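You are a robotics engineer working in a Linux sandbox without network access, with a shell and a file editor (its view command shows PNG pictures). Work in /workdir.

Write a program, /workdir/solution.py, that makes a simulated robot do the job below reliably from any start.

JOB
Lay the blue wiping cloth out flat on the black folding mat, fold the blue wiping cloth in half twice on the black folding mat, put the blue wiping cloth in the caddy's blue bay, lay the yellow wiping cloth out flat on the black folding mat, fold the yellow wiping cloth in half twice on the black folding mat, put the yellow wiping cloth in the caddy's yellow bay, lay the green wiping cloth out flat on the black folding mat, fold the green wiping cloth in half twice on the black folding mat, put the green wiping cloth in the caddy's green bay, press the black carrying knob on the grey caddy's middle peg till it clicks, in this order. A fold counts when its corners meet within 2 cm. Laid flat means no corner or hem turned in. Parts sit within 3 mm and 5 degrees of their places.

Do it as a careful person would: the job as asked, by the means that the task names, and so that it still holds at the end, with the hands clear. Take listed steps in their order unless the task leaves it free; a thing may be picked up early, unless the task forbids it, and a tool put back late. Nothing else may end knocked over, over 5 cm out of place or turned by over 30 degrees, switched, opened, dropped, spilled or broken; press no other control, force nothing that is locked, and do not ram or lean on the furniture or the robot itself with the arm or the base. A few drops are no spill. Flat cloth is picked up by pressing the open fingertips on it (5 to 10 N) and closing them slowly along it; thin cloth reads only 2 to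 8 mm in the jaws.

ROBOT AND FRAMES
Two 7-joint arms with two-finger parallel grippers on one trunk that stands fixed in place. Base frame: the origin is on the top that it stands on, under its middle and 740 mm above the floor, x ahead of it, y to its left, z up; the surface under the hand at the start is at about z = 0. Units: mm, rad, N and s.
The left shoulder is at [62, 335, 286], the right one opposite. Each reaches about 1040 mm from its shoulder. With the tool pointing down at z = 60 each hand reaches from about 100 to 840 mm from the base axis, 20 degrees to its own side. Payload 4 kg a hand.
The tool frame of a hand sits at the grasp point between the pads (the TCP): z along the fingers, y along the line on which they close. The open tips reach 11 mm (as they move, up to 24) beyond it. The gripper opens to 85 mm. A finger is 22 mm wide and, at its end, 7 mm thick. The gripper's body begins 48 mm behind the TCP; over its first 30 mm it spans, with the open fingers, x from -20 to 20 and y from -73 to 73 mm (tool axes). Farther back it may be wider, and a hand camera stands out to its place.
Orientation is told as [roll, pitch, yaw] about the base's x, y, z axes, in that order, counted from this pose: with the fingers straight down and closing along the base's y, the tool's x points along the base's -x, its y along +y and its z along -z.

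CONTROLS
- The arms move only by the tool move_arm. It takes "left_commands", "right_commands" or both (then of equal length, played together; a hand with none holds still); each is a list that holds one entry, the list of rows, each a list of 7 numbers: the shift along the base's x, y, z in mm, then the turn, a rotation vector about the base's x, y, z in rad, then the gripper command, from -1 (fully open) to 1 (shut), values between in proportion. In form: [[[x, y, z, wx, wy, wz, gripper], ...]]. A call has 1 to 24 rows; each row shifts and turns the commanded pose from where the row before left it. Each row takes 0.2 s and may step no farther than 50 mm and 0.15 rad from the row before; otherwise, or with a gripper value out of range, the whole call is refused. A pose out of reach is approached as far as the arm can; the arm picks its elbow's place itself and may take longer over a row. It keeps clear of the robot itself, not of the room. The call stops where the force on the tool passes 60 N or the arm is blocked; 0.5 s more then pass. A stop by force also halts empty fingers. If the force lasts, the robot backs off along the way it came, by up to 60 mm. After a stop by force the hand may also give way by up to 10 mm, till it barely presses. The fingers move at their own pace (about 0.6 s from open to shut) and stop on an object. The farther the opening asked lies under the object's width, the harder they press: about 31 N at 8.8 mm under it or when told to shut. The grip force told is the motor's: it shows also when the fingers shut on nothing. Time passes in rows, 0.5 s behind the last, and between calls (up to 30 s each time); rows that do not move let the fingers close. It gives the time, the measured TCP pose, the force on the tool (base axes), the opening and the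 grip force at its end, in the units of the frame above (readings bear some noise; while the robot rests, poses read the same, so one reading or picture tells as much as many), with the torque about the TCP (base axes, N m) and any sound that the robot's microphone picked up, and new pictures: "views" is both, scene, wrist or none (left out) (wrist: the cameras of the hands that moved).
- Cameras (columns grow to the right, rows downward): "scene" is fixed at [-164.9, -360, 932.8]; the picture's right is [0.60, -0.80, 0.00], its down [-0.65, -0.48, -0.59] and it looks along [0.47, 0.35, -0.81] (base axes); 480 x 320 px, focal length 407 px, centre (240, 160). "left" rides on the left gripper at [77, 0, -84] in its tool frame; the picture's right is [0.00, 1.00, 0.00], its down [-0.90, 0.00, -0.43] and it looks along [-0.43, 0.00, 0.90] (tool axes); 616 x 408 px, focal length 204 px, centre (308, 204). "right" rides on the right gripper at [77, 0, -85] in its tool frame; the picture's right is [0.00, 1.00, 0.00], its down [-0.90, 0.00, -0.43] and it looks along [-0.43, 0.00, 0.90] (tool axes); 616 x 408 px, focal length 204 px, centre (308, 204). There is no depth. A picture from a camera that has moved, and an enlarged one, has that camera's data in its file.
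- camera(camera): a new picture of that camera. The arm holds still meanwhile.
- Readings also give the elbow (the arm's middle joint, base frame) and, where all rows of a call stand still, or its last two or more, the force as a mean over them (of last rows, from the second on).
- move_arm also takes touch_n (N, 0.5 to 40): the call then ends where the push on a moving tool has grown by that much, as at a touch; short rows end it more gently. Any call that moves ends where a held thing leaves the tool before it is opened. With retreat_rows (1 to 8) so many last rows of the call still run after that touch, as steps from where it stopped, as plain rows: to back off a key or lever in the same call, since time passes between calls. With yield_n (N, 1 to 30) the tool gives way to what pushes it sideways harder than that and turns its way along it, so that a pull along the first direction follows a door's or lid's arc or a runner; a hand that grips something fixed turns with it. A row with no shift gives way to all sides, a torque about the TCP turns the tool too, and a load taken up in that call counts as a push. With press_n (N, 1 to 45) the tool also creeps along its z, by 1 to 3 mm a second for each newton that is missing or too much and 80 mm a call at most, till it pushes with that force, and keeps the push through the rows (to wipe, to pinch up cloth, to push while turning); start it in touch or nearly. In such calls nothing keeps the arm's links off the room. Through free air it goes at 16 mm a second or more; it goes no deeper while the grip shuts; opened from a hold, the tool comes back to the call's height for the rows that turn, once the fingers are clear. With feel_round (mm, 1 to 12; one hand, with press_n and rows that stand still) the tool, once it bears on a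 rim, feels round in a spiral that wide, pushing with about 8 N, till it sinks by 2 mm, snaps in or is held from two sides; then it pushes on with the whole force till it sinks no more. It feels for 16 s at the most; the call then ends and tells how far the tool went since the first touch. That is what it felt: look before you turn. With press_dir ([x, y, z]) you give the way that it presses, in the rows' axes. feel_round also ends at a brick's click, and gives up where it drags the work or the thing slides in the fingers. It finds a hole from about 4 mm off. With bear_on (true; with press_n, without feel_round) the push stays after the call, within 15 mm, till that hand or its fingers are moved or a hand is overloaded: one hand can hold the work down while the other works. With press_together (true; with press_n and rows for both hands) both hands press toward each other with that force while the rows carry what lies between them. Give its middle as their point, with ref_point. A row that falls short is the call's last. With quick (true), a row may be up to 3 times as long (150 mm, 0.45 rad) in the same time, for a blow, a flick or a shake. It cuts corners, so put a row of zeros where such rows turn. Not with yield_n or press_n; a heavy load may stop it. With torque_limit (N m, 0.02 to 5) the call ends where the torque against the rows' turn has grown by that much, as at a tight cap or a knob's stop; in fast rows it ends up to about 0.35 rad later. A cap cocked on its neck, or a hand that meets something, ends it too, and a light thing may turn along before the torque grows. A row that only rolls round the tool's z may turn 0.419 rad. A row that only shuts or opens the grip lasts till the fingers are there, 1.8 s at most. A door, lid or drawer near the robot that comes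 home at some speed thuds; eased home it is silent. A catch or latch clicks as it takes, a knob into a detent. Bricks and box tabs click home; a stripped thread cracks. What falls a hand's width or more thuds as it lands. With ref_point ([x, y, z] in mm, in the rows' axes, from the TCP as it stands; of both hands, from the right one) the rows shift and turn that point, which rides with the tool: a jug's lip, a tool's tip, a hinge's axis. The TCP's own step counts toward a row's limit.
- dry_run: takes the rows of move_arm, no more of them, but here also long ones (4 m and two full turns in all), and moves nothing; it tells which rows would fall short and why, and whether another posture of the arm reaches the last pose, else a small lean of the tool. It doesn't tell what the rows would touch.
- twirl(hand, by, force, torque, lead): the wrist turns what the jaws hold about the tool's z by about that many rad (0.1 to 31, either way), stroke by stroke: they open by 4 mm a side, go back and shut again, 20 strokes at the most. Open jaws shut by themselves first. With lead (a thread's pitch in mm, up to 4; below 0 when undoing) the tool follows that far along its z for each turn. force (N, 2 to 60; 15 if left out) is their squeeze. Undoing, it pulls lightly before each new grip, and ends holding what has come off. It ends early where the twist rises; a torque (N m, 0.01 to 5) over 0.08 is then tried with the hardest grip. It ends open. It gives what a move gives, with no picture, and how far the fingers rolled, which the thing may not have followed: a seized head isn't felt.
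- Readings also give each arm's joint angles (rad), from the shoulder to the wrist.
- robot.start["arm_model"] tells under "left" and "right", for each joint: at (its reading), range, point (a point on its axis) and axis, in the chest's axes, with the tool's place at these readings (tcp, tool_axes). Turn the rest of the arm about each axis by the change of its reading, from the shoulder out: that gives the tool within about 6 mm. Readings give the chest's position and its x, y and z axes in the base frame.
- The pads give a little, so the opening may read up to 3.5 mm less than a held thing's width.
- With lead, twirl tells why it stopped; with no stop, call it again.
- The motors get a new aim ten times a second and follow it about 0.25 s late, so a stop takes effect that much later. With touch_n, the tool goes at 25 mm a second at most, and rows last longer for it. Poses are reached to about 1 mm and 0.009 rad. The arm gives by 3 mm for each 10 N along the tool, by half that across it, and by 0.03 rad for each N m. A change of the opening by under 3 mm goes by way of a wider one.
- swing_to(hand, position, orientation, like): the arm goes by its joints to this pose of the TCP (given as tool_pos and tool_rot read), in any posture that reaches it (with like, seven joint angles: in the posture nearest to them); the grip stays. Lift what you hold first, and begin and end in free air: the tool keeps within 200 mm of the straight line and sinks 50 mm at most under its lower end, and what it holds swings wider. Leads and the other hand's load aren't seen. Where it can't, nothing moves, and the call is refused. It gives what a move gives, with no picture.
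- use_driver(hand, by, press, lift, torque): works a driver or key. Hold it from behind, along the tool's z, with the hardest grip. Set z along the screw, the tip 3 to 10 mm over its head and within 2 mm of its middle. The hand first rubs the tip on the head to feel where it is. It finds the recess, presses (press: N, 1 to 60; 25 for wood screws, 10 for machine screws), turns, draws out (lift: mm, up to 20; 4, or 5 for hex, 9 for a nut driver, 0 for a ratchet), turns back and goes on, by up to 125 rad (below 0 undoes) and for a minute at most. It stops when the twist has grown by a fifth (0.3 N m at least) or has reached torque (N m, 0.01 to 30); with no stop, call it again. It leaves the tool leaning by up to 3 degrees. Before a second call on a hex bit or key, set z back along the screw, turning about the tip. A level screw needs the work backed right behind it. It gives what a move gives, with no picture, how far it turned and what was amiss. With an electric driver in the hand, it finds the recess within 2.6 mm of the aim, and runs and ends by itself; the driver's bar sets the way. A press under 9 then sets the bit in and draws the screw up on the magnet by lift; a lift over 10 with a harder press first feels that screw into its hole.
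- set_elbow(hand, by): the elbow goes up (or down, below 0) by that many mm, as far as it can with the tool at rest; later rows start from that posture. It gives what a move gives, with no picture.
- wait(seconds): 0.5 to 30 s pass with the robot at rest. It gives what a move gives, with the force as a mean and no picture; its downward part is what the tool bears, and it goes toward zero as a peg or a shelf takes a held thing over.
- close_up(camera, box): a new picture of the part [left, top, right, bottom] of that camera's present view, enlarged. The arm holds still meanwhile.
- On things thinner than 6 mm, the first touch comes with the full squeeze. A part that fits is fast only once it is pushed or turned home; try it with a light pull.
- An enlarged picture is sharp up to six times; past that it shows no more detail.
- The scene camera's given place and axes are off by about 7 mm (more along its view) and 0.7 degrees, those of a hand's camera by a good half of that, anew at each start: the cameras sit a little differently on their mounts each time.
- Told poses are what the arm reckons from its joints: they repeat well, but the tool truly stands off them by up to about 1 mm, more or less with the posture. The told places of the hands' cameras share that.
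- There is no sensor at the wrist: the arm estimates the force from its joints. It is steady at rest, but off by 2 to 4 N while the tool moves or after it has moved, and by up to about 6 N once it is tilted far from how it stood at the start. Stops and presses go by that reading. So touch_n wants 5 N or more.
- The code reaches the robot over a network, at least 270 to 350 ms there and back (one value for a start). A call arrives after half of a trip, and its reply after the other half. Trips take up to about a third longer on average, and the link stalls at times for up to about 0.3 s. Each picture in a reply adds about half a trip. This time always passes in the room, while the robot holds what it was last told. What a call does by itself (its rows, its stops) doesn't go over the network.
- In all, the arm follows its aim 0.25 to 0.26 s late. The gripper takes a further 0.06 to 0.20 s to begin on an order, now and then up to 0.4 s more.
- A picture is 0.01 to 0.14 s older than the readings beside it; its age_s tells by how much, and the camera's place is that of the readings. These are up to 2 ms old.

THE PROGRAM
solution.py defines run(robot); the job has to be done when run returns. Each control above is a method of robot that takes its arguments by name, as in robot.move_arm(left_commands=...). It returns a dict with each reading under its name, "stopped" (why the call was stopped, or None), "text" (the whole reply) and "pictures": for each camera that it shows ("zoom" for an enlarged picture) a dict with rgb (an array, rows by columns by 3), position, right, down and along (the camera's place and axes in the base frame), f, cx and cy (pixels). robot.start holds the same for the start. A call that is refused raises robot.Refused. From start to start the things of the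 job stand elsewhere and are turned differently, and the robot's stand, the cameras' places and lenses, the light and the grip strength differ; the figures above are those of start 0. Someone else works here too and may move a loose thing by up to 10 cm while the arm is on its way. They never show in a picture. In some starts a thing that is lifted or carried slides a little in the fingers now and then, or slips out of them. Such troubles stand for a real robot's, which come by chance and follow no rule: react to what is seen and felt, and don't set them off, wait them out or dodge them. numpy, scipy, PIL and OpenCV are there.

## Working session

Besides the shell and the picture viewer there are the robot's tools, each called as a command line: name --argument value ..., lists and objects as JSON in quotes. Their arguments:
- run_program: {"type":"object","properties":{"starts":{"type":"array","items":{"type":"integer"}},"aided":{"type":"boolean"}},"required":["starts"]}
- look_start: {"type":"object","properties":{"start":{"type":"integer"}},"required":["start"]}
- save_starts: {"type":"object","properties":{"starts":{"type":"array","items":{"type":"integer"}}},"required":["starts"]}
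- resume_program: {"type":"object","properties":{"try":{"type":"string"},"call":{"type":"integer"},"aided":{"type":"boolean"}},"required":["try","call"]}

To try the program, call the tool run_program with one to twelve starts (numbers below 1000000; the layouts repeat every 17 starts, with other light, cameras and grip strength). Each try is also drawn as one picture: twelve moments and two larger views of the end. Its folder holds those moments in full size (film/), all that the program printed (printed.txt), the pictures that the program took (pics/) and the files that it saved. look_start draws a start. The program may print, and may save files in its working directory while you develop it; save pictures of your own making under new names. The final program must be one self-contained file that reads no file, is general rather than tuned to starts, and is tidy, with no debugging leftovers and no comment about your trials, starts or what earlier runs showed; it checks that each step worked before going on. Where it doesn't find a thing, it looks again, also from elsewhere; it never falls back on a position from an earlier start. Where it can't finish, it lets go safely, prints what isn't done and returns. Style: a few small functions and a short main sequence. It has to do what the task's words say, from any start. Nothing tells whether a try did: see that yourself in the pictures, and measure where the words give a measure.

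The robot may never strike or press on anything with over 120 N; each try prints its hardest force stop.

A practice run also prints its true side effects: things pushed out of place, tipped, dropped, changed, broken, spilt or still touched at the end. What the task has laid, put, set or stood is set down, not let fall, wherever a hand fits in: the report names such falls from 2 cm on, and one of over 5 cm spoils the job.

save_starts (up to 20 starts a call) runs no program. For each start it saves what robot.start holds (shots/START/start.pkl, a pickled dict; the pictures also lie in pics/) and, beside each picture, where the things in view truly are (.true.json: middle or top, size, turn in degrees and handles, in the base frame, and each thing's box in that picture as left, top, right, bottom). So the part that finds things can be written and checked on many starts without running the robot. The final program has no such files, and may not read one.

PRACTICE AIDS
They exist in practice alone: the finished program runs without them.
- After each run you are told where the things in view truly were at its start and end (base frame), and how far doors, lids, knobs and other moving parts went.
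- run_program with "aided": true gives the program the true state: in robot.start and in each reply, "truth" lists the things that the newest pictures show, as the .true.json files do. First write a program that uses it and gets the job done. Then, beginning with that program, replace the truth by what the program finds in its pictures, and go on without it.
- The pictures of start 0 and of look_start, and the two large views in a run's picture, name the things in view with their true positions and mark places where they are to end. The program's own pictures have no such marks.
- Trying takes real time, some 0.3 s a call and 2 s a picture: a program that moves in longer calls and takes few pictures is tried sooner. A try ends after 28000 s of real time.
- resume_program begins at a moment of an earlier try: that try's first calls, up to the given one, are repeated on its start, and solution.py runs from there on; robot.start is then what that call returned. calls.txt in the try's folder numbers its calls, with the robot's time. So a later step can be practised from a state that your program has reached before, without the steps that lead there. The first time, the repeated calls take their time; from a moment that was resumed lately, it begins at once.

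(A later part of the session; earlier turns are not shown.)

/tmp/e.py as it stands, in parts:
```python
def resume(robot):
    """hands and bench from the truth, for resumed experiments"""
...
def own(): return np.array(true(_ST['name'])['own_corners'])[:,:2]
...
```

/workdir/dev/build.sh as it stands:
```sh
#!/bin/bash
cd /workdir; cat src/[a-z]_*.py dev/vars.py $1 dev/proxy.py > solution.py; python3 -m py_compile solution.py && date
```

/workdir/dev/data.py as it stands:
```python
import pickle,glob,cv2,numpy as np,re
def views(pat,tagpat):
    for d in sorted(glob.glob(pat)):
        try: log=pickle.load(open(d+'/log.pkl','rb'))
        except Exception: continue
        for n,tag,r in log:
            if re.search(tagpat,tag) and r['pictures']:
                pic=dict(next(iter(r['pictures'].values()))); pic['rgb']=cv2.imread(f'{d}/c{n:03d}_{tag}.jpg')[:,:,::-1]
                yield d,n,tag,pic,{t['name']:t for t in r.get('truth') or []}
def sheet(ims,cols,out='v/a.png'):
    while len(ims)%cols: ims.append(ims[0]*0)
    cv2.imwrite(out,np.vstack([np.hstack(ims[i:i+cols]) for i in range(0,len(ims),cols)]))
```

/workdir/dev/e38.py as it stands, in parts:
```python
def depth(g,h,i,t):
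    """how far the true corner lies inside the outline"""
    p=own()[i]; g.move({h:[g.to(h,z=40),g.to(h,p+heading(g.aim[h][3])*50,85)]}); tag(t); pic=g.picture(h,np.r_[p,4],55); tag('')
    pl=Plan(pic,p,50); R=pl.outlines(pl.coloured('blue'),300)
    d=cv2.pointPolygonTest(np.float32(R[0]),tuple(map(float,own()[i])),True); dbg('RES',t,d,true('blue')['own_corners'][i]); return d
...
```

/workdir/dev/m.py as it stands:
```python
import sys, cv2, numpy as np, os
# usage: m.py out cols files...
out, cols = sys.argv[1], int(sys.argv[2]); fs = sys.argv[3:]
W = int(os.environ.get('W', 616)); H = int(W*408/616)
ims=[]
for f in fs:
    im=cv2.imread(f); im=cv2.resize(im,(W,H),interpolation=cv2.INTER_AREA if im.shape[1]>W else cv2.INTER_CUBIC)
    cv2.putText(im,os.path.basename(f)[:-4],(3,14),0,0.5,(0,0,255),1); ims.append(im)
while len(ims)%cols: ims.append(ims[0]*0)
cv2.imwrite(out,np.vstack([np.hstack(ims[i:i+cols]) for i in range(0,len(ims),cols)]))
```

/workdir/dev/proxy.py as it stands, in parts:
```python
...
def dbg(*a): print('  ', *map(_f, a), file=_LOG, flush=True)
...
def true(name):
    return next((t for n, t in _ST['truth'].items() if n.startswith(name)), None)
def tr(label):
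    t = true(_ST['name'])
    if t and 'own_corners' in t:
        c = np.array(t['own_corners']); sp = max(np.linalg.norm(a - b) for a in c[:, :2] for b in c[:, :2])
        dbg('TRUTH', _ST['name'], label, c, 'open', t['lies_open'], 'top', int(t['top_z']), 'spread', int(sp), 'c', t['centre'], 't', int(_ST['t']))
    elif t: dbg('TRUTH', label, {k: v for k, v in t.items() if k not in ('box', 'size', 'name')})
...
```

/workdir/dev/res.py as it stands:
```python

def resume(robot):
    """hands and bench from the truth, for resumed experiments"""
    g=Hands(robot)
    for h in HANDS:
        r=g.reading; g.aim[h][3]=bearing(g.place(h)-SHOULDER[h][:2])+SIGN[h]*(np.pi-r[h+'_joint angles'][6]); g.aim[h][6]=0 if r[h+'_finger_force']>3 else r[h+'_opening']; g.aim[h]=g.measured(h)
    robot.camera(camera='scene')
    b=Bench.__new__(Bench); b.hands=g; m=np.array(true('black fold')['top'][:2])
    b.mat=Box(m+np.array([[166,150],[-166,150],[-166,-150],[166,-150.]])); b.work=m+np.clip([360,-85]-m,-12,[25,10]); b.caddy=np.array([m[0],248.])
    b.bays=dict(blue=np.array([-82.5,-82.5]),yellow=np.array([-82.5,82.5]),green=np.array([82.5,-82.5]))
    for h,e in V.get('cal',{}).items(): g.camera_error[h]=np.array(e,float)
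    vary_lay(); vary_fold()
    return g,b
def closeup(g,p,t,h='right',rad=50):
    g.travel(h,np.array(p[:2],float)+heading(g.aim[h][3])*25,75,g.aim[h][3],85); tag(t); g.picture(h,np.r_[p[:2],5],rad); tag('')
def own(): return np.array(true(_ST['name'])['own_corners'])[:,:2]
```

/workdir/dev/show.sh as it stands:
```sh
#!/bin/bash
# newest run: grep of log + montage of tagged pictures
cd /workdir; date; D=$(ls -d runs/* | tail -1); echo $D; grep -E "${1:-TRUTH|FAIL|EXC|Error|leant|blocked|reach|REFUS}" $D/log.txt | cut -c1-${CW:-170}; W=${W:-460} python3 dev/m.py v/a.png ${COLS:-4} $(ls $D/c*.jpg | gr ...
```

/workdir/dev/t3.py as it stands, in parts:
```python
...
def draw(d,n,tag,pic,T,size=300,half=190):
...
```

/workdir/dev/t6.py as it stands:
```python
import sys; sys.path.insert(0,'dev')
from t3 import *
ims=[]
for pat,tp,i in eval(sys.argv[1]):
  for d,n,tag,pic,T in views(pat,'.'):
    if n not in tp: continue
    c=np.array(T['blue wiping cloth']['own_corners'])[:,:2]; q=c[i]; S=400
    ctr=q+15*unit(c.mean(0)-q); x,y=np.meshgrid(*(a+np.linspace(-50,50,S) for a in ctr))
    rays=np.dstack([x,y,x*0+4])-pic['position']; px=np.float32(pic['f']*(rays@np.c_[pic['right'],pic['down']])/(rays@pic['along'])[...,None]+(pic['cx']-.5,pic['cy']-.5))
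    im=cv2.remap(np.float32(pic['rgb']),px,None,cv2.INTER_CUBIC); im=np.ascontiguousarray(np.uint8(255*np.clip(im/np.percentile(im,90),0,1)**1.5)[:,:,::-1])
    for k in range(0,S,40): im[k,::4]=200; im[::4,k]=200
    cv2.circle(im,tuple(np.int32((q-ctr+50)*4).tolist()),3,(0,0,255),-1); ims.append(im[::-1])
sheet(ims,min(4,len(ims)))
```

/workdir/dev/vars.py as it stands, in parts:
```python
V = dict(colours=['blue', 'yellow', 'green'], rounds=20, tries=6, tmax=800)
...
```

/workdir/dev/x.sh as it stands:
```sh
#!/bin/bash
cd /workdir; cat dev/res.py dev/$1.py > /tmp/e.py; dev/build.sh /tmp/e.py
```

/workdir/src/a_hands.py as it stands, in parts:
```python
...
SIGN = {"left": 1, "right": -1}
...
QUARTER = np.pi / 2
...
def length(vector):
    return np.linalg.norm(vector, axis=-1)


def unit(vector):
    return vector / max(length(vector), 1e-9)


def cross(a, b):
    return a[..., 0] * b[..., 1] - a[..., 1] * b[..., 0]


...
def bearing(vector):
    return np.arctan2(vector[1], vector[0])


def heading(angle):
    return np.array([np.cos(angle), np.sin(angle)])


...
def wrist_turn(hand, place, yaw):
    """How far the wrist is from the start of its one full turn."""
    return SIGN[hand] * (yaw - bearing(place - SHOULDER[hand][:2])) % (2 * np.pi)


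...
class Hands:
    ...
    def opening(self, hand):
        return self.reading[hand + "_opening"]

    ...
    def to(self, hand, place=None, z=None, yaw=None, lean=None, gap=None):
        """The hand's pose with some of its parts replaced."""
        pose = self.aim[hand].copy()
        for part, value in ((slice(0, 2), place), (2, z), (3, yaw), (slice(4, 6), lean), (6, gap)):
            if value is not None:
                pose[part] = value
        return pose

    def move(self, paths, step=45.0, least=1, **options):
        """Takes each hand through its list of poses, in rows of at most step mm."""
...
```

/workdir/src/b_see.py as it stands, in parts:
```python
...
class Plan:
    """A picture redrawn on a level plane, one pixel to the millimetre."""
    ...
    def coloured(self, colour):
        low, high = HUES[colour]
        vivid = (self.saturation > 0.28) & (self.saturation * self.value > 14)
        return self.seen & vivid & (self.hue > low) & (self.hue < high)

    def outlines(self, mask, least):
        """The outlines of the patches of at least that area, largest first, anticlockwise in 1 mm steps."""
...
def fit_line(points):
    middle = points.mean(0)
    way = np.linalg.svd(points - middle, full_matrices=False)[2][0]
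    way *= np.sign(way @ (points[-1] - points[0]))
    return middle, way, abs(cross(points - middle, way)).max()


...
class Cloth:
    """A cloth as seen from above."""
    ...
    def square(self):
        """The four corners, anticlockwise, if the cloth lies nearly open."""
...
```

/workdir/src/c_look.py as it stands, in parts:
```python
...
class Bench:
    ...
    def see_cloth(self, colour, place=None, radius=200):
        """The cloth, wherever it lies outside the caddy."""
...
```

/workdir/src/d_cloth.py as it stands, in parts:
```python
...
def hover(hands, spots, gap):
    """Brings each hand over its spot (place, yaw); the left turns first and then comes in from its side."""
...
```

resume_program --try "034_start16" --call 77 --aided true

```text
start 16: the program ran to its end; ended at 282 s after 21 calls; force stops 0; side effects: none; picture: runs/039_start16/film.png
truly, at the start (base frame, mm): blue wiping cloth middle [382.0, -69.0, 17.0], its own corners [[461.0, -6.0, 3.0], [442.0, -111.0, 3.0], [359.0, -199.0, 3.0], [341.0, -18.0, 3.0]], 43% lying open; black folding mat top [360.0, -95.0, 2.0], turned -90.0 degrees; caddy's blue bay top [278.0, 165.0, 4.0], turned -90.0 degrees; yellow wiping cloth middle [256.0, -346.0, 16.0], its own corners [[209.0, -352.0, 18.0], [220.0, -447.0, 1.0], [360.0, -290.0, 1.0], [189.0, -246.0, 3.0]], 41% lying open; caddy's yellow bay top [278.0, 330.0, 4.0], turned -90.0 degrees; green wiping cloth middle [494.0, -443.0, 16.0], its own corners [[365.0, -417.0, 2.0], [513.0, -388.0, 1.0], [582.0, -390.0, 1.0], [530.0, -519.0, 1.0]], 38% lying open; caddy's green bay top [443.0, 165.0, 4.0], turned -90.0 degrees; black carrying knob middle [377.0, 332.0, 29.0], turned 37.0 degrees; grey caddy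 middle [360.0, 248.0, 27.0], turned -90.0 degrees; hairnet box middle [670.0, -460.0, 35.0], turned -87.0 degrees; glove box middle [670.0, 140.0, 30.0], turned -93.0 degrees; hand paste tin middle [670.0, -260.0, 30.0], turned -90.0 degrees; swab box middle [670.0, -70.0, 23.0], turned -91.0 degrees
truly, at the end (base frame, mm): blue wiping cloth middle [384.0, -116.0, 6.0], its own corners [[480.0, 14.0, 3.0], [464.0, -212.0, 3.0], [300.0, -255.0, 6.0], [247.0, -17.0, 3.0]], 83% lying open; black folding mat top [360.0, -95.0, 2.0], turned -90.0 degrees; caddy's blue bay top [278.0, 165.0, 4.0], turned -90.0 degrees; yellow wiping cloth middle [256.0, -346.0, 16.0], its own corners [[209.0, -352.0, 18.0], [220.0, -447.0, 1.0], [361.0, -291.0, 1.0], [189.0, -246.0, 3.0]], 41% lying open; caddy's yellow bay top [278.0, 330.0, 4.0], turned -90.0 degrees; green wiping cloth middle [494.0, -443.0, 16.0], its own corners [[365.0, -417.0, 2.0], [513.0, -388.0, 1.0], [582.0, -390.0, 1.0], [530.0, -519.0, 1.0]], 38% lying open; caddy's green bay top [443.0, 165.0, 4.0], turned -90.0 degrees; black carrying knob middle [377.0, 332.0, 29.0], turned 37.0 degrees; grey caddy middle [360.0, 248.0, 27.0], turned -90.0 degrees; glove box middle [670.0, 140.0, 30.0], turned -93.0 degrees; swab box middle [670.0, -70.0, 23.0], turned -91.0 degrees
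```

```bash
cd /workdir; COLS=4 W=470 dev/show.sh 'RES|C0|EXC|Error|TRUTH|PINCH|TEXT'; grep -B1 shaken runs/039*/log.txt | cut -c1-60
```

```text
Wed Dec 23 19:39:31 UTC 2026
runs/039_start16
   PINCHED [2.3,3.5] [7,31]
   TRUTH blue up [[300,15,281],[325,-197,275],[280,-244,116],[303,-18,83]] open 0.13 top 296 spread 259 c [295,-112,203] t 256
   TRUTH blue shaken [[300,15,280],[326,-196,273],[298,-254,120],[303,-24,81]] open 0.13 top 296 spread 269 c [296,-116,202] t 260
   TRUTH blue shaken [[300,14,281],[325,-197,274],[273,-254,120],[286,-24,81]] open 0.18 top 296 spread 269 c [289,-116,202] t 267
   TRUTH blue end [[480,14,3],[464,-212,3],[300,-255,6],[247,-17,3]] open 0.83 top 32 spread 323 c [384,-116,6] t 281
#12 [51] t=260.4 move_  l=[299,-6,304] y-1.6 F[0,0,2] o=2.3/
   TRUTH blue shaken [[300,15,280],[326,-196,273],[298,-254,
--
#14 [72] t=267.5 move_  l=[299,-7,304] y-1.6 F[1,0,1] o=2.3/
   TRUTH blue shaken [[300,14,281],[325,-197,274],[273,-254,
```

View /workdir/v/a.png

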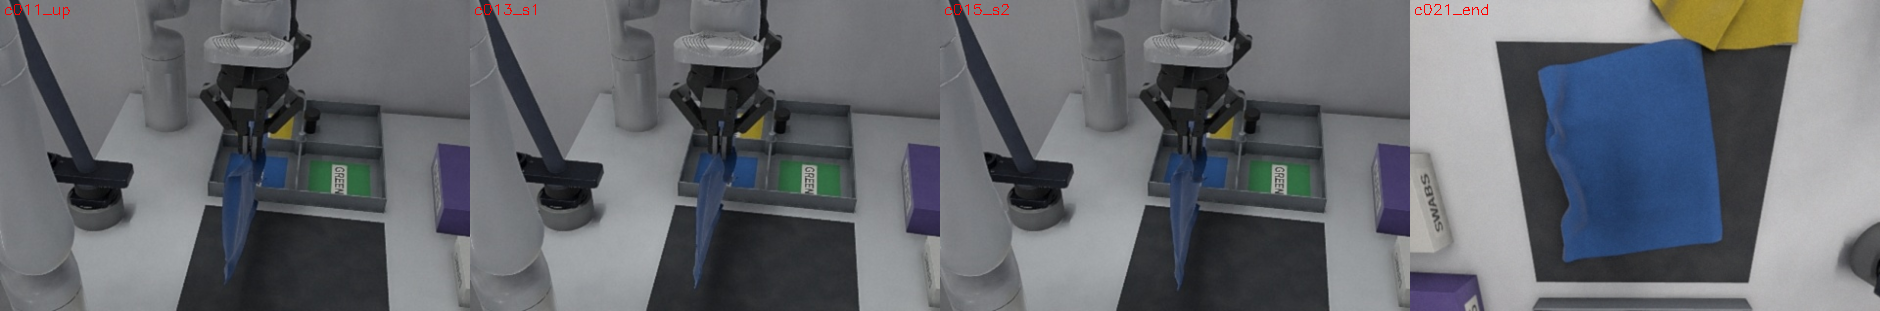

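```bash
cd /workdir; python3 dev/t6.py "[('runs/039*',(21,),i) for i in range(4)]"; grep -A3 PINCHED runs/039*/log.txt | cut -c1-200;  grep -B1 PINCHED runs/039*/log.txt | cut -c1-200
```

```text
   PINCHED [2.3,3.5] [7,31]
#10 [40] t=256.2 move_  l=[299,-6,304] y-1.6 F[2,-1,0] o=2.3/7.0 e[112,234] r=[298,-163,306] y1.6 F[2,0,0] o=3.5/31.4 e[56,-341]
   TRUTH blue up [[300,15,281],[325,-197,275],[280,-244,116],[303,-18,83]] open 0.13 top 296 spread 259 c [295,-112,203] t 256
#11 [41] t=256.2 close up 
#9 [28] t=252.0 move_  l=[457,-29,27] y-1.7 F[0,-1,6] o=2.3/7.4 e[278,99] r=[441,-179,28] y1.5 F[0,0,5] o=3.5/31.3 e[298,-218]
   PINCHED [2.3,3.5] [7,31]
```

View /workdir/v/a.png

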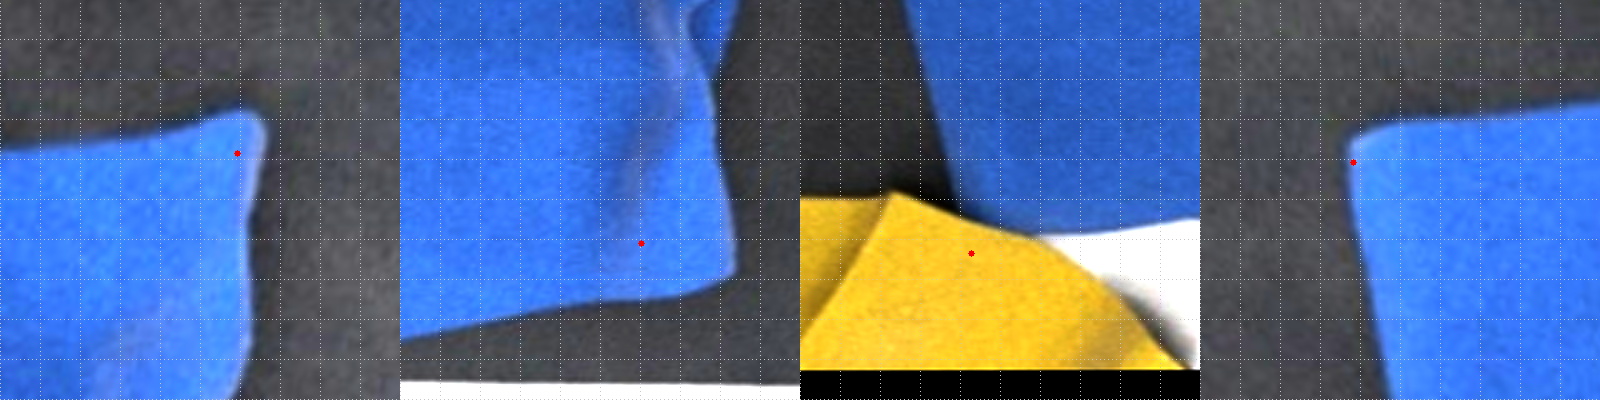

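```bash
cd /workdir
python3 - <<'E'
s=open('dev/e38.py').read().split('def run')[0]
s+='''
def drop(gap): return 56.7-np.sqrt(57**2-(gap/2-5.5)**2)
def work(g,h,p,yaw,gaps,f):
    yaw=min((yaw+k*np.pi for k in range(-3,4)),key=lambda y:abs(y-3.0*SIGN[h]))
    g.move({h:[g.to(h,p,40,yaw,gap=gaps[0])]}); g.move({h:[g.to(h,z=4-drop(gaps[0]))]},step=15)
    gs=np.concatenate([[gaps[0]]*3]+[np.linspace(a,b,max(1,round(abs(a-b)/6))+1)[1:] for a,b in zip(gaps,gaps[1:])]+[[gaps[-1]]*2])
    g.move({h:[g.to(h,p+r%2*1.5*heading(yaw),gap=x) for r,x in enumerate(gs)]},press_n=f); dbg('RES  in',true('blue')['own_corners'][3],g.opening(h))
def run(robot):
    V['cal']=dict(right=[1.5,-.9,9.3],left=[-3.5,-1.2,1])
    g,b=resume(robot); i=3; c=own(); h='left'
    inn=unit(c.mean(0)-c[i]); hover(g,{h:(c[i],bearing(-inn))},0)
    for name in 'ghik':
        p=own()[i]
        if name=='g': work(g,h,p-16*inn,bearing(inn),(14,50),10)
        if name=='h': work(g,h,p-14*inn,bearing(inn),(44,8,8,44),7)
        if name=='i': work(g,h,p+3*inn,bearing(inn)+QUARTER,(48,10,10,48),7)
        if name=='k': work(g,h,p-10*inn,bearing(inn)+QUARTER,(30,8,8,30),7)
        if depth(g,h,i,name)<3: break
'''
open('dev/e40.py','w').write(s)
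E
dev/x.sh e40
```

```text
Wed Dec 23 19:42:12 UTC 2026
```

resume_program --try "034_start16" --call 77 --aided true

```text
start 16: the program ran to its end; ended at 269 s after 23 calls; force stops 0; side effects: none; picture: runs/040_start16/film.png
truly, at the start (base frame, mm): blue wiping cloth middle [382.0, -69.0, 17.0], its own corners [[461.0, -6.0, 3.0], [442.0, -111.0, 3.0], [359.0, -199.0, 3.0], [341.0, -18.0, 3.0]], 43% lying open; black folding mat top [360.0, -95.0, 2.0], turned -90.0 degrees; caddy's blue bay top [278.0, 165.0, 4.0], turned -90.0 degrees; yellow wiping cloth middle [256.0, -346.0, 16.0], its own corners [[209.0, -352.0, 18.0], [220.0, -447.0, 1.0], [360.0, -290.0, 1.0], [189.0, -246.0, 3.0]], 41% lying open; caddy's yellow bay top [278.0, 330.0, 4.0], turned -90.0 degrees; green wiping cloth middle [494.0, -443.0, 16.0], its own corners [[365.0, -417.0, 2.0], [513.0, -388.0, 1.0], [582.0, -390.0, 1.0], [530.0, -519.0, 1.0]], 38% lying open; caddy's green bay top [443.0, 165.0, 4.0], turned -90.0 degrees; black carrying knob middle [377.0, 332.0, 29.0], turned 37.0 degrees; grey caddy middle [360.0, 248.0, 27.0], turned -90.0 degrees; hairnet box middle [670.0, -460.0, 35.0], turned -87.0 degrees; glove box middle [670.0, 140.0, 30.0], turned -93.0 degrees; hand paste tin middle [670.0, -260.0, 30.0], turned -90.0 degrees; swab box middle [670.0, -70.0, 23.0], turned -91.0 degrees
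truly, at the end (base frame, mm): blue wiping cloth middle [348.0, -101.0, 4.0], its own corners [[463.0, 7.0, 4.0], [444.0, -200.0, 17.0], [234.0, -213.0, 9.0], [240.0, 18.0, 3.0]], 90% lying open; black folding mat top [360.0, -95.0, 2.0], turned -90.0 degrees; caddy's blue bay top [278.0, 165.0, 4.0], turned -90.0 degrees; yellow wiping cloth middle [256.0, -346.0, 16.0], its own corners [[209.0, -352.0, 18.0], [220.0, -447.0, 1.0], [360.0, -290.0, 1.0], [189.0, -246.0, 3.0]], 41% lying open; caddy's yellow bay top [278.0, 330.0, 4.0], turned -90.0 degrees; green wiping cloth middle [494.0, -443.0, 16.0], its own corners [[365.0, -417.0, 2.0], [513.0, -388.0, 1.0], [582.0, -390.0, 1.0], [530.0, -519.0, 1.0]], 38% lying open; caddy's green bay top [443.0, 165.0, 4.0], turned -90.0 degrees; black carrying knob middle [377.0, 332.0, 29.0], turned 37.0 degrees; hairnet box middle [670.0, -460.0, 35.0], turned -87.0 degrees; grey caddy middle [360.0, 248.0, 27.0], turned -90.0 degrees; hand paste tin middle [670.0, -260.0, 30.0], turned -90.0 degrees
```

```bash
cd /workdir; COLS=4 W=380 dev/show.sh 'RES|C0|EXC|Error|TRUTH|PINCH|TEXT'
```

```text
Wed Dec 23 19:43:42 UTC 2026
runs/040_start16
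   RES  in [250,-2,2] 51.60
   RES g 6.51 [255,2,3]
   RES  in [262,5,3] 44.40
   RES h 7.97 [262,5,3]
   RES  in [258,10,3] 48.40
   RES i 4.26 [257,10,3]
   RES  in [244,15,3] 29.90
   RES k -1.29 [240,18,3]
```

View /workdir/v/a.png

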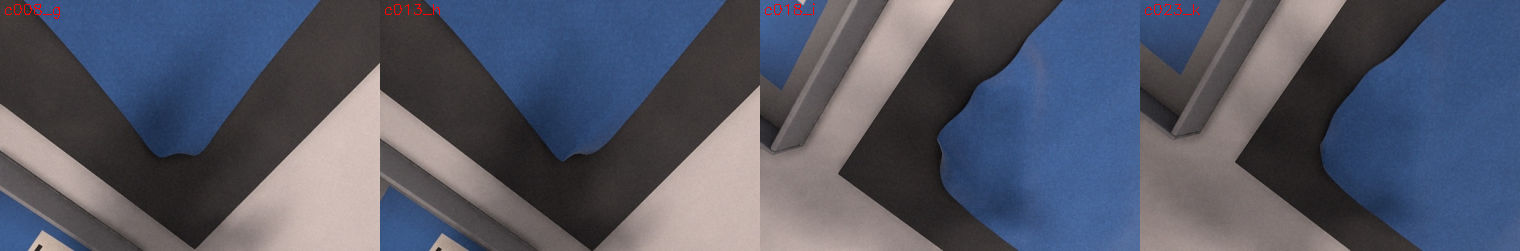

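```bash
cd /workdir; python3 - <<'E'
s=open('dev/e40.py').read().split('def run')[0]
s+='''
def run(robot):
    V['cal']=dict(right=[1.5,-.9,9.3],left=[-3.5,-1.2,1])
    g,b=resume(robot); i=3; c=own(); h='left'
    inn=unit(c.mean(0)-c[i]); hover(g,{h:(c[i],bearing(-inn)+QUARTER)},30)
    for name in 'kKlmnN':
        p=own()[i]
        if name in 'kK': work(g,h,p-(10 if name=='k' else 2)*inn,bearing(inn)+QUARTER,(32,8,8,32),7)
        if name in 'lmnN': g.aim[h][6]=0
        if name=='l': rub(g,h,[p+50*inn,p+75*inn],6)
        if name=='m': rub(g,h,[p+16*inn],10)
        if name in 'nN': rub(g,h,[p+2*inn,p-18*inn],6)
        depth(g,h,i,name)
'''
open('dev/e41.py','w').write(s)
E
dev/x.sh e41
```

```text
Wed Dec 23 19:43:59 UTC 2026
```

resume_program --try "034_start16" --call 77 --aided true

```text
start 16: the program ran to its end; ended at 280 s after 30 calls; force stops 0; side effects: none; picture: runs/041_start16/film.png
truly, at the start (base frame, mm): blue wiping cloth middle [382.0, -69.0, 17.0], its own corners [[461.0, -6.0, 3.0], [442.0, -111.0, 3.0], [359.0, -199.0, 3.0], [341.0, -18.0, 3.0]], 43% lying open; black folding mat top [360.0, -95.0, 2.0], turned -90.0 degrees; caddy's blue bay top [278.0, 165.0, 4.0], turned -90.0 degrees; yellow wiping cloth middle [256.0, -346.0, 16.0], its own corners [[209.0, -352.0, 18.0], [220.0, -447.0, 1.0], [360.0, -290.0, 1.0], [189.0, -246.0, 3.0]], 41% lying open; caddy's yellow bay top [278.0, 330.0, 4.0], turned -90.0 degrees; green wiping cloth middle [494.0, -443.0, 16.0], its own corners [[365.0, -417.0, 2.0], [513.0, -388.0, 1.0], [582.0, -390.0, 1.0], [530.0, -519.0, 1.0]], 38% lying open; caddy's green bay top [443.0, 165.0, 4.0], turned -90.0 degrees; black carrying knob middle [377.0, 332.0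, 29.0], turned 37.0 degrees; grey caddy middle [360.0, 248.0, 27.0], turned -90.0 degrees; hairnet box middle [670.0, -460.0, 35.0], turned -87.0 degrees; glove box middle [670.0, 140.0, 30.0], turned -93.0 degrees; hand paste tin middle [670.0, -260.0, 30.0], turned -90.0 degrees; swab box middle [670.0, -70.0, 23.0], turned -91.0 degrees
truly, at the end (base frame, mm): blue wiping cloth middle [340.0, -89.0, 3.0], its own corners [[461.0, 14.0, 4.0], [433.0, -191.0, 17.0], [222.0, -198.0, 10.0], [224.0, 42.0, 3.0]], 91% lying open; black folding mat top [360.0, -95.0, 2.0], turned -90.0 degrees; caddy's blue bay top [278.0, 165.0, 4.0], turned -90.0 degrees; yellow wiping cloth middle [256.0, -346.0, 16.0], its own corners [[209.0, -352.0, 18.0], [220.0, -447.0, 1.0], [360.0, -290.0, 1.0], [189.0, -246.0, 3.0]], 41% lying open; caddy's yellow bay top [278.0, 330.0, 4.0], turned -90.0 degrees; green wiping cloth middle [494.0, -443.0, 16.0], its own corners [[365.0, -417.0, 2.0], [513.0, -388.0, 1.0], [582.0, -390.0, 1.0], [530.0, -519.0, 1.0]], 38% lying open; caddy's green bay top [443.0, 165.0, 4.0], turned -90.0 degrees; black carrying knob middle [377.0, 332.0, 29.0], turned 37.0 degrees; grey caddy middle [360.0, 248.0, 27.0], turned -90.0 degrees; hairnet box middle [670.0, -460.0, 35.0], turned -87.0 degrees; hand paste tin middle [670.0, -260.0, 30.0], turned -90.0 degrees
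```

```bash
cd /workdir; COLS=6 W=320 dev/show.sh 'RES|C0|EXC|Error|TRUTH|PINCH|TEXT'
```

```text
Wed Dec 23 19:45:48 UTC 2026
runs/041_start16
   RES  in [253,11,3] 31.90
   RES k -0.87 [249,16,3]
   RES  in [245,18,3] 32.80
   RES K -1.69 [242,23,3]
   RES l -1.48 [250,17,3]
   RES m -1.47 [245,20,3]
   RES n -1.47 [235,31,3]
   RES N -1.03 [224,42,3]
```

View /workdir/v/a.png

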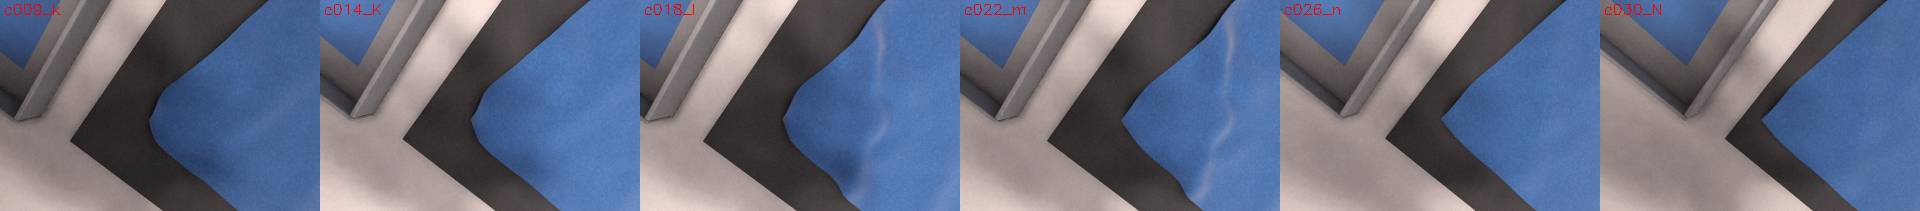

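```bash
cd /workdir
cat > /tmp/t.py <<'E'
import sys; sys.path.insert(0,'dev')
from t3 import *
ims=[]
for D in ('runs/034_start0','runs/034_start12','runs/034_start2','runs/034_start13'):
    ims+=[draw(*v,size=235) for v in list(views(D,'_see'))[:(10 if '13' not in D else 2)]]
sheet(ims,8)
E
python3 /tmp/t.py
```

```text
(no output)
```

View /workdir/v/a.png

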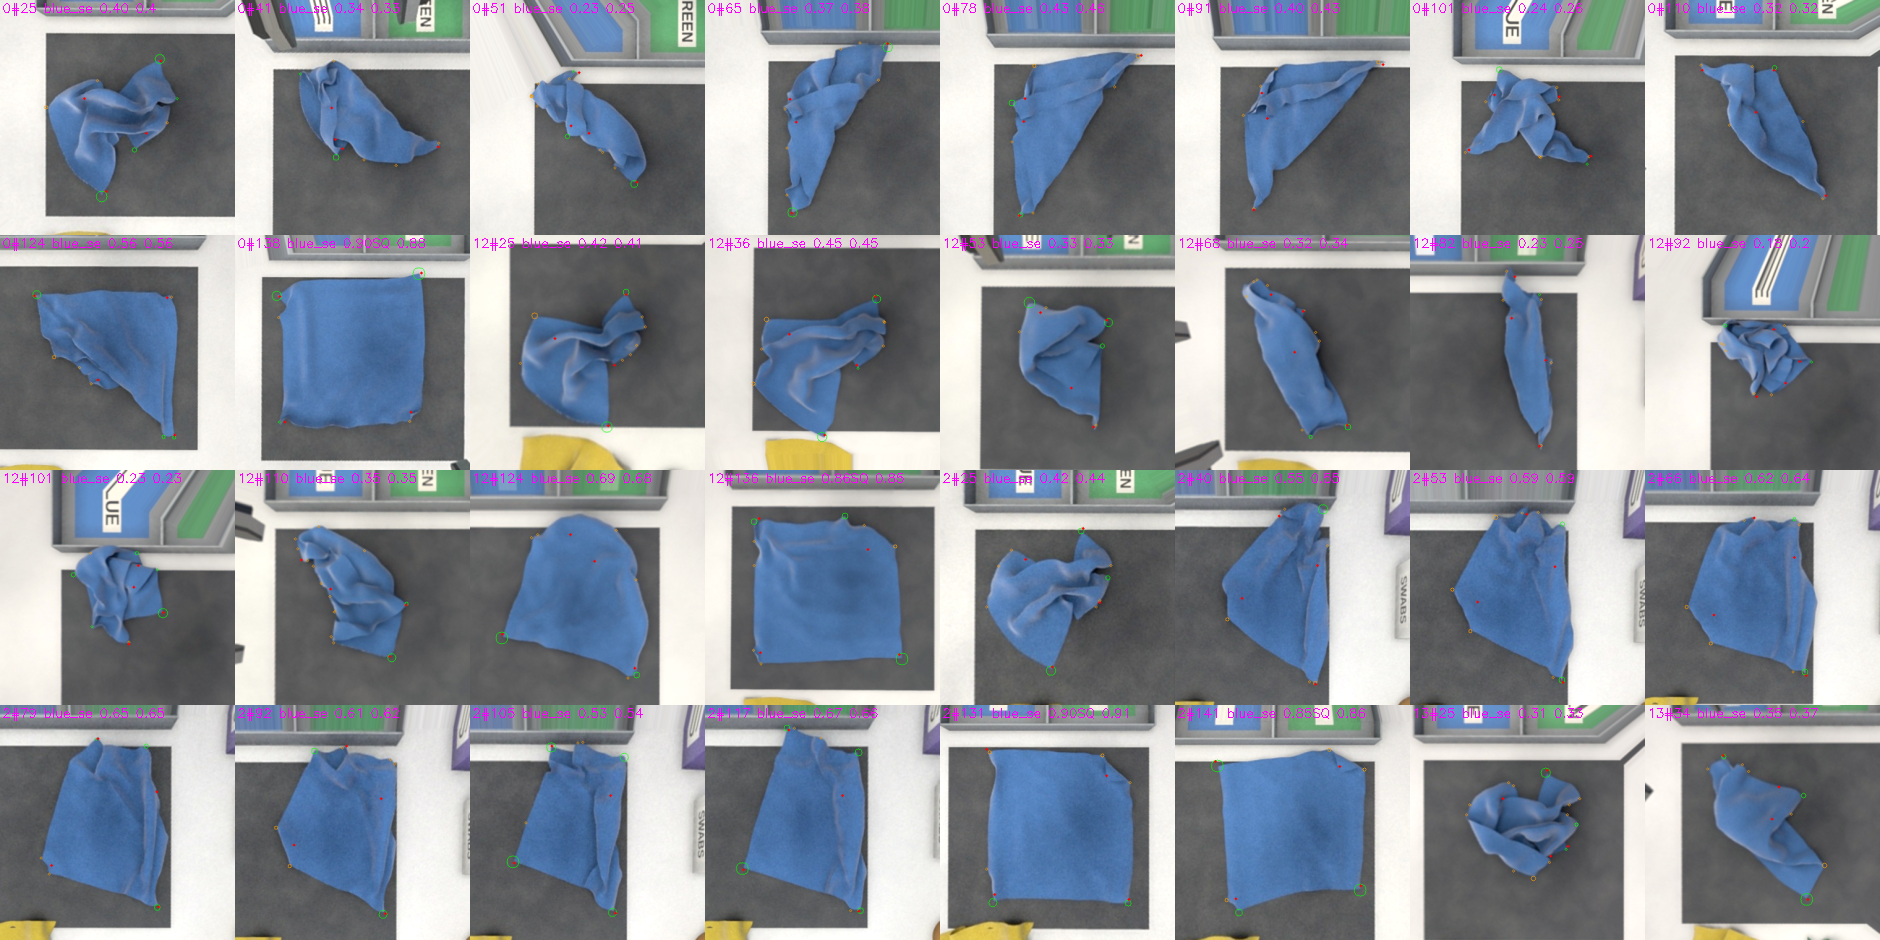

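```bash
cd /workdir; cat dev/e17.py | head -50; grep -h -A1 FOLDED runs/034*/log.txt runs/032*/log.txt | grep -v '^--' | paste - - | grep 'FOLDED \[2[3-9]' | awk '{print $2,$3,$4,$9,$13}'; grep -h -o 'knob middle [^t]*' runs/*/printed.txt | head -3; python3 - <<'E'
import glob,json
for s in range(17):
    T={}
    for f in glob.glob(f'/workdir/shots/{s}/**/*.true.json',recursive=True):
        j=json.load(open(f)); j=j if isinstance(j,list) else j.get('things',j)
        for t in j: T[t['name']]=t
    print(s,[ (k[:6],(T[k].get('centre') or T[k].get('middle') or T[k].get('top'))[:2]) for k in T if 'knob' in k or k=='grey caddy'])
E
```

```text
def run(robot):
    g=Hands(robot); robot.camera(camera='scene'); mat=np.array(true('black fold')['top'][:2]); cad=np.array(true('grey caddy')['centre'][:2])
    def look(h,P,z,yaw,rad,t,shift=45,zz=0):
        tag(t); g.swing(h,P+heading(yaw)*(77-shift),z,yaw); return g.picture(h,np.r_[P,zz],rad)
    g.swing('left',np.array([420,170.]),260,QUARTER)
    look('right',np.array([340,-100.]),330,-3*QUARTER,400,'matA',80)
    look('right',np.array([340,-100.]),330,-QUARTER,400,'matB',80)
    look('right',np.array([360,-390.]),330,-QUARTER,400,'heap',80)
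    look('left',np.array([340,-100.]),330,QUARTER,400,'matL',80)
    look('left',np.array([360,250.]),330,QUARTER,250,'caddy',80)
    look('left',cad,120,QUARTER,45,'peg',0,50)
    k=np.array(true('black carry')['centre'][:2]); tag('k','black carry')
    g.picture('left',np.r_[k,25],45)
    g.move({'left':[g.to('left',cad-Y*80,100)]}); tag('pegside'); g.picture('left',np.r_[cad,45],35)
    g.move({'left':[g.to('left',k,100,gap=60)]}); tag('knob'); g.picture('left',np.r_[k,45],45); tr('before')
    k=np.array(true('black carry')['centre'][:2])
    g.move({'left':[g.to('left',k,80),g.to('left',k,34)]},step=20)
    g.move({'left':[g.to('left',gap=0)]},least=4)
    g.move({'left':[g.to('left',z=120),g.to('left',cad+[2,-2],120),g.to('left',cad+[2,-2],92)]}); tag('held'); g.picture('left',np.r_[cad,75],45); tr('held')
    g.move({'left':[g.to('left',z=60)]},step=3,touch_n=6); tr('touch')
    g.move({'left':[g.measured('left')]},least=3,press_n=25,feel_round=6); tr('felt')
    g.move({'left':[g.to('left',gap=60),g.to('left',z=120,gap=60)]},least=3); tag('done'); g.picture('left',np.r_[cad,60],45); tr('done')
[260,136] 0.86 -0.01 [[220,-96,7],[459,-150,3],[479,-156,6],[241,-151,18]] 30
[253,126] 0.97 0.03 [[248,-149,3],[494,-140,4],[491,-143,8],[246,-150,3]] 16
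[253,126] 0.95 0.04 [[246,-145,5],[248,-147,19],[484,-149,12],[487,-144,7]] 19
[251,127] 0.95 0.00 [[249,-144,22],[245,-141,3],[489,-134,3],[490,-145,7]] 22
[255,128] 0.94 0.05 [[243,-139,3],[487,-132,3],[478,-134,19],[243,-149,3]] 19
[255,128] 0.95 0.03 [[465,-132,3],[457,-138,4],[214,-120,4],[221,-145,3]] 25
[254,127] 0.97 0.03 [[467,-131,7],[461,-142,5],[221,-147,9],[223,-144,7]] 19
[257,126] 0.96 0.01 [[487,-142,9],[483,-145,21],[242,-151,9],[242,-146,3]] 21
[252,129] 0.96 0.00 [[244,-134,3],[488,-137,5],[489,-140,13],[245,-140,3]] 17
[251,128] 0.96 0.01 [[255,-148,12],[490,-143,5],[493,-135,3],[264,-119,3]] 19
[258,127] 0.96 0.05 [[494,-138,3],[484,-147,8],[239,-157,3],[247,-152,3]] 20
[262,130] 0.90 0.10 [[257,-148,17],[267,-150,3],[508,-104,7],[488,-136,3]] 25
[254,126] 0.96 0.00 [[489,-136,3],[486,-147,7],[241,-151,3],[242,-148,3]] 19
[251,127] 0.97 0.01 [[239,-145,3],[484,-137,4],[484,-145,3],[249,-143,4]] 16
[255,125] 0.95 -0.02 [[220,-143,9],[459,-146,3],[461,-139,3],[216,-138,5]] 18
[255,126] 0.95 -0.01 [[252,-143,3],[481,-122,3],[488,-141,11],[246,-144,9]] 18
[249,123] 0.95 0.04 [[487,-148,7],[486,-144,3],[243,-139,3],[243,-154,4]] 20
[254,126] 0.96 0.02 [[248,-151,3],[250,-152,3],[489,-151,11],[496,-143,3]] 16
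0 [('black ', [510.0, 359.0]), ('grey c', [360.0, 248.0])]
1 [('black ', [480.0, 316.0]), ('grey c', [360.0, 248.0])]
2 [('black ', [403.0, 284.0]), ('grey c', [310.0, 248.0])]
3 [('black ', [442.0, 233.0]), ('grey c', [360.0, 248.0])]
4 [('black ', [472.0, 371.0]), ('grey c', [360.0, 248.0])]
5 [('black ', [405.0, 313.0]), ('grey c', [360.0, 248.0])]
6 [('black ', [474.0, 357.0]), ('grey c', [360.0, 248.0])]
7 [('black ', [475.0, 313.0]), ('grey c', [360.0, 248.0])]
8 [('black ', [510.0, 385.0]), ('grey c', [360.0, 248.0])]
9 [('black ', [424.0, 351.0]), ('grey c', [360.0, 248.0])]
10 [('black ', [480.0, 354.0]), ('grey c', [360.0, 248.0])]
11 [('black ', [423.0, 280.0]), ('grey c', [360.0, 248.0])]
12 [('black ', [417.0, 306.0]), ('grey c', [360.0, 248.0])]
13 [('black ', [493.0, 373.0]), ('grey c', [360.0, 248.0])]
14 [('black ', [490.0, 304.0]), ('grey c', [310.0, 248.0])]
15 [('black ', [409.0, 321.0]), ('grey c', [360.0, 248.0])]
16 [('black ', [377.0, 332.0]), ('grey c', [360.0, 248.0])]
```

```bash
cd /workdir; cat > dev/t7.py <<'E'
import sys; sys.path.insert(0,'dev')
from t3 import *
out=[]
for d,n,tag,pic,T in views('runs/034*','_see'):
    t=T.get('blue wiping cloth')
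    if not t or t['lies_open']<.8: continue
    p=Plan(pic,np.array(t['centre'][:2]),200); R=p.outlines(p.coloured('blue')&(p.points[...,1]<85),2000); cl=Cloth(p,R[0]); four=cl.square()
    if not four: continue
    c=np.array(t['own_corners'])
    for k in four:
        (a,u,_),(b,v,_)=(fit_line(cl.ring.take(k.index+s*np.arange(45,100),0,mode='wrap')) for s in (1,-1))
        ideal=a+u*cross(b-a,v)/max(cross(u,v),.1); inn=unit(u+v); near=cl.ring[length(cl.ring-ideal)<90]; miss=((near-ideal)@inn).min()
        tc=c[length(c[:,:2]-ideal).argmin()]; dep=cv2.pointPolygonTest(np.float32(cl.ring),tuple(map(float,tc[:2])),True)
        fold=ideal+miss*inn; cr=cl.creases[length(cl.creases[:,:2]-fold)<max(miss,14)+8,2]
        out.append((k.sharp,miss,dep,tc[2],np.percentile(np.r_[cr,0],97),int(d.split('start')[1]),n))
o=np.array(out,float); np.set_printoptions(suppress=True,precision=2,linewidth=200)
for sh in (1,0):
  for nm,m in (('out',o[:,2]<4.5),('under',(o[:,2]>=4.5)&(o[:,3]<=4)),('top',(o[:,2]>=4.5)&(o[:,3]>4))):
    q=o[m&(o[:,0]==sh)]
    if len(q): print(sh,nm,len(q),'miss',np.percentile(q[:,1],[5,25,50,75,95]),'rough',np.percentile(q[:,4],[5,25,50,75,95]))
E
python3 dev/t7.py
```

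```text
1 out 386 miss [-2.27  0.32  2.44  4.51  9.55] rough [0.03 0.04 0.05 0.06 0.09]
1 under 50 miss [-6.47 -0.27  3.93  9.27 20.59] rough [0.04 0.05 0.06 0.07 0.09]
1 top 43 miss [-2.57  0.67  3.05  5.75 10.72] rough [0.04 0.05 0.06 0.07 0.08]
0 out 46 miss [-6.95  2.82  7.42 12.43 17.89] rough [0.03 0.05 0.07 0.08 0.12]
0 under 63 miss [ 4.54  9.01 11.26 13.92 22.85] rough [0.03 0.04 0.05 0.06 0.07]
0 top 44 miss [ 5.97 12.85 15.05 18.78 24.48] rough [0.06 0.07 0.1  0.13 0.18]
```

```bash
cd /workdir; ls runs/022*/ -d; W=380 python3 dev/m.py v/a.png 5 $(ls runs/022*/c*_{k,knob,held,done,pegside}.jpg | sort | head -15); grep -h -B1 'TRUTH held\|TRUTH touch\|TRUTH felt' $(ls -d runs/022* | head -1)/log.txt | cut -c1-330
```

```text
runs/022_start0/
runs/022_start14/
runs/022_start2/
runs/022_start3/
runs/022_start4/
runs/022_start8/
#23 [45] t=59.6 close held 
   TRUTH held {'centre': [362.0, 245.0, 87.0], 'yaw': -5.0, 'tilt': 1, 'foot_top_z': [62.0, 112.0]}
--
   TEXT stopped in row 5 (left hand): the force on the tool changed by as much as was asked; the commanded pose now lies on the row's line, as far along as the tool got
   TRUTH touch {'centre': [362.0, 245.0, 79.0], 'yaw': -5.0, 'tilt': 1, 'foot_top_z': [54.0, 104.0]}
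--
   TEXT stopped in row 3 (left hand): it sank and bears again, or is held from two sides; the commanded pose is now the measured one
   TRUTH felt {'centre': [360.0, 248.0, 63.0], 'yaw': -4.0, 'tilt': 0, 'foot_top_z': [38.0, 88.0]}
```

View /workdir/v/a.png

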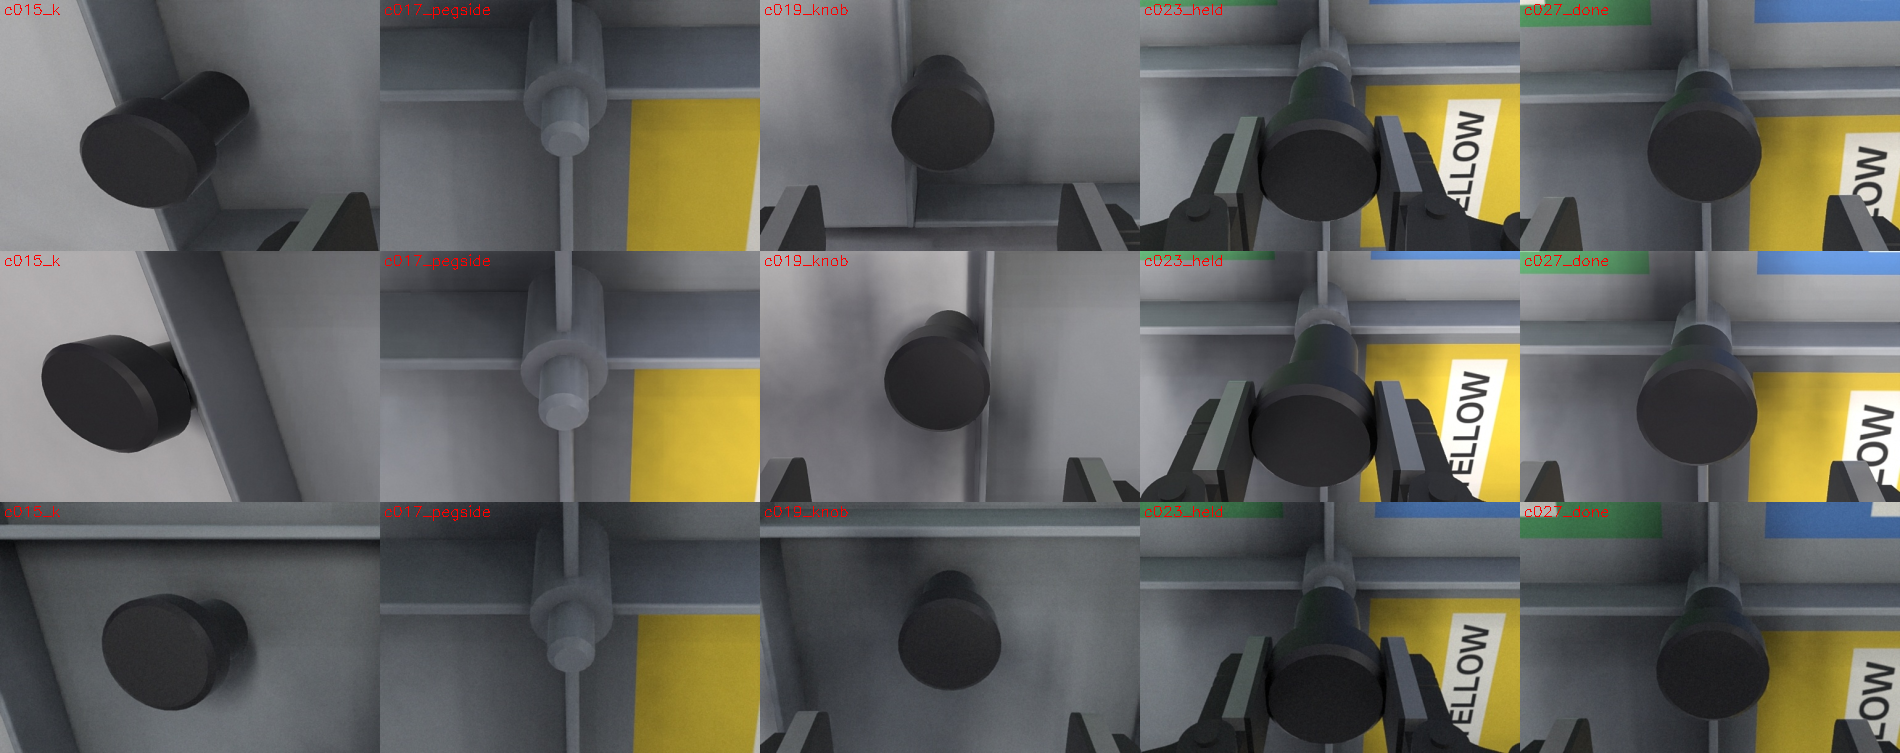

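```bash
cd /workdir; python3 - <<'E'
s=open('dev/e40.py').read().split('def run')[0]
s+='''
def run(robot):
    V['cal']=dict(right=[1.5,-.9,9.3],left=[-3.5,-1.2,1])
    g,b=resume(robot)
    for i in (3,1,1,1):
        cl=b.see_cloth('blue'); k=min(cl.square(),key=lambda k:length(k.point-own()[i]))
        (a,u,_),(bb,v,_)=(fit_line(cl.ring.take(k.index+s*np.arange(45,100),0,mode='wrap')) for s in (1,-1))
        ideal=a+u*cross(bb-a,v)/max(cross(u,v),.1); inn=unit(u+v); near=cl.ring[length(cl.ring-ideal)<90]; d=(near-ideal)@inn; miss=d.min()
        fold=near[d<miss+7].mean(0); fold-=((fold-ideal)@inn-miss)*inn; dep=max(14,miss); dbg('RES',i,miss,fold,own()[i])
        h='right'; hover(g,{h:(fold,min(bearing(inn)+QUARTER,bearing(inn)-QUARTER,key=lambda y:abs(wrist_turn(h,fold,y)-3.4)))},32)
        work(g,h,fold+(dep/2-3)*inn,bearing(inn)+QUARTER,(dep+18,8,8,dep+22),7)
        g.move({h:[g.to(h,z=30),g.to(h,fold+(dep+24)*inn,30,gap=0),g.to(h,fold+(dep+24)*inn,6,gap=0)]},least=2)
        g.move({h:[g.to(h,fold-(dep+5)*inn)]},step=8)
        depth(g,h,i,'c%d'%i)
    tag('end'); b.see_cloth('blue'); tr('end')
'''
open('dev/e42.py','w').write(s)
E
dev/x.sh e42
```

```text
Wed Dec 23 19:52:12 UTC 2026
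```

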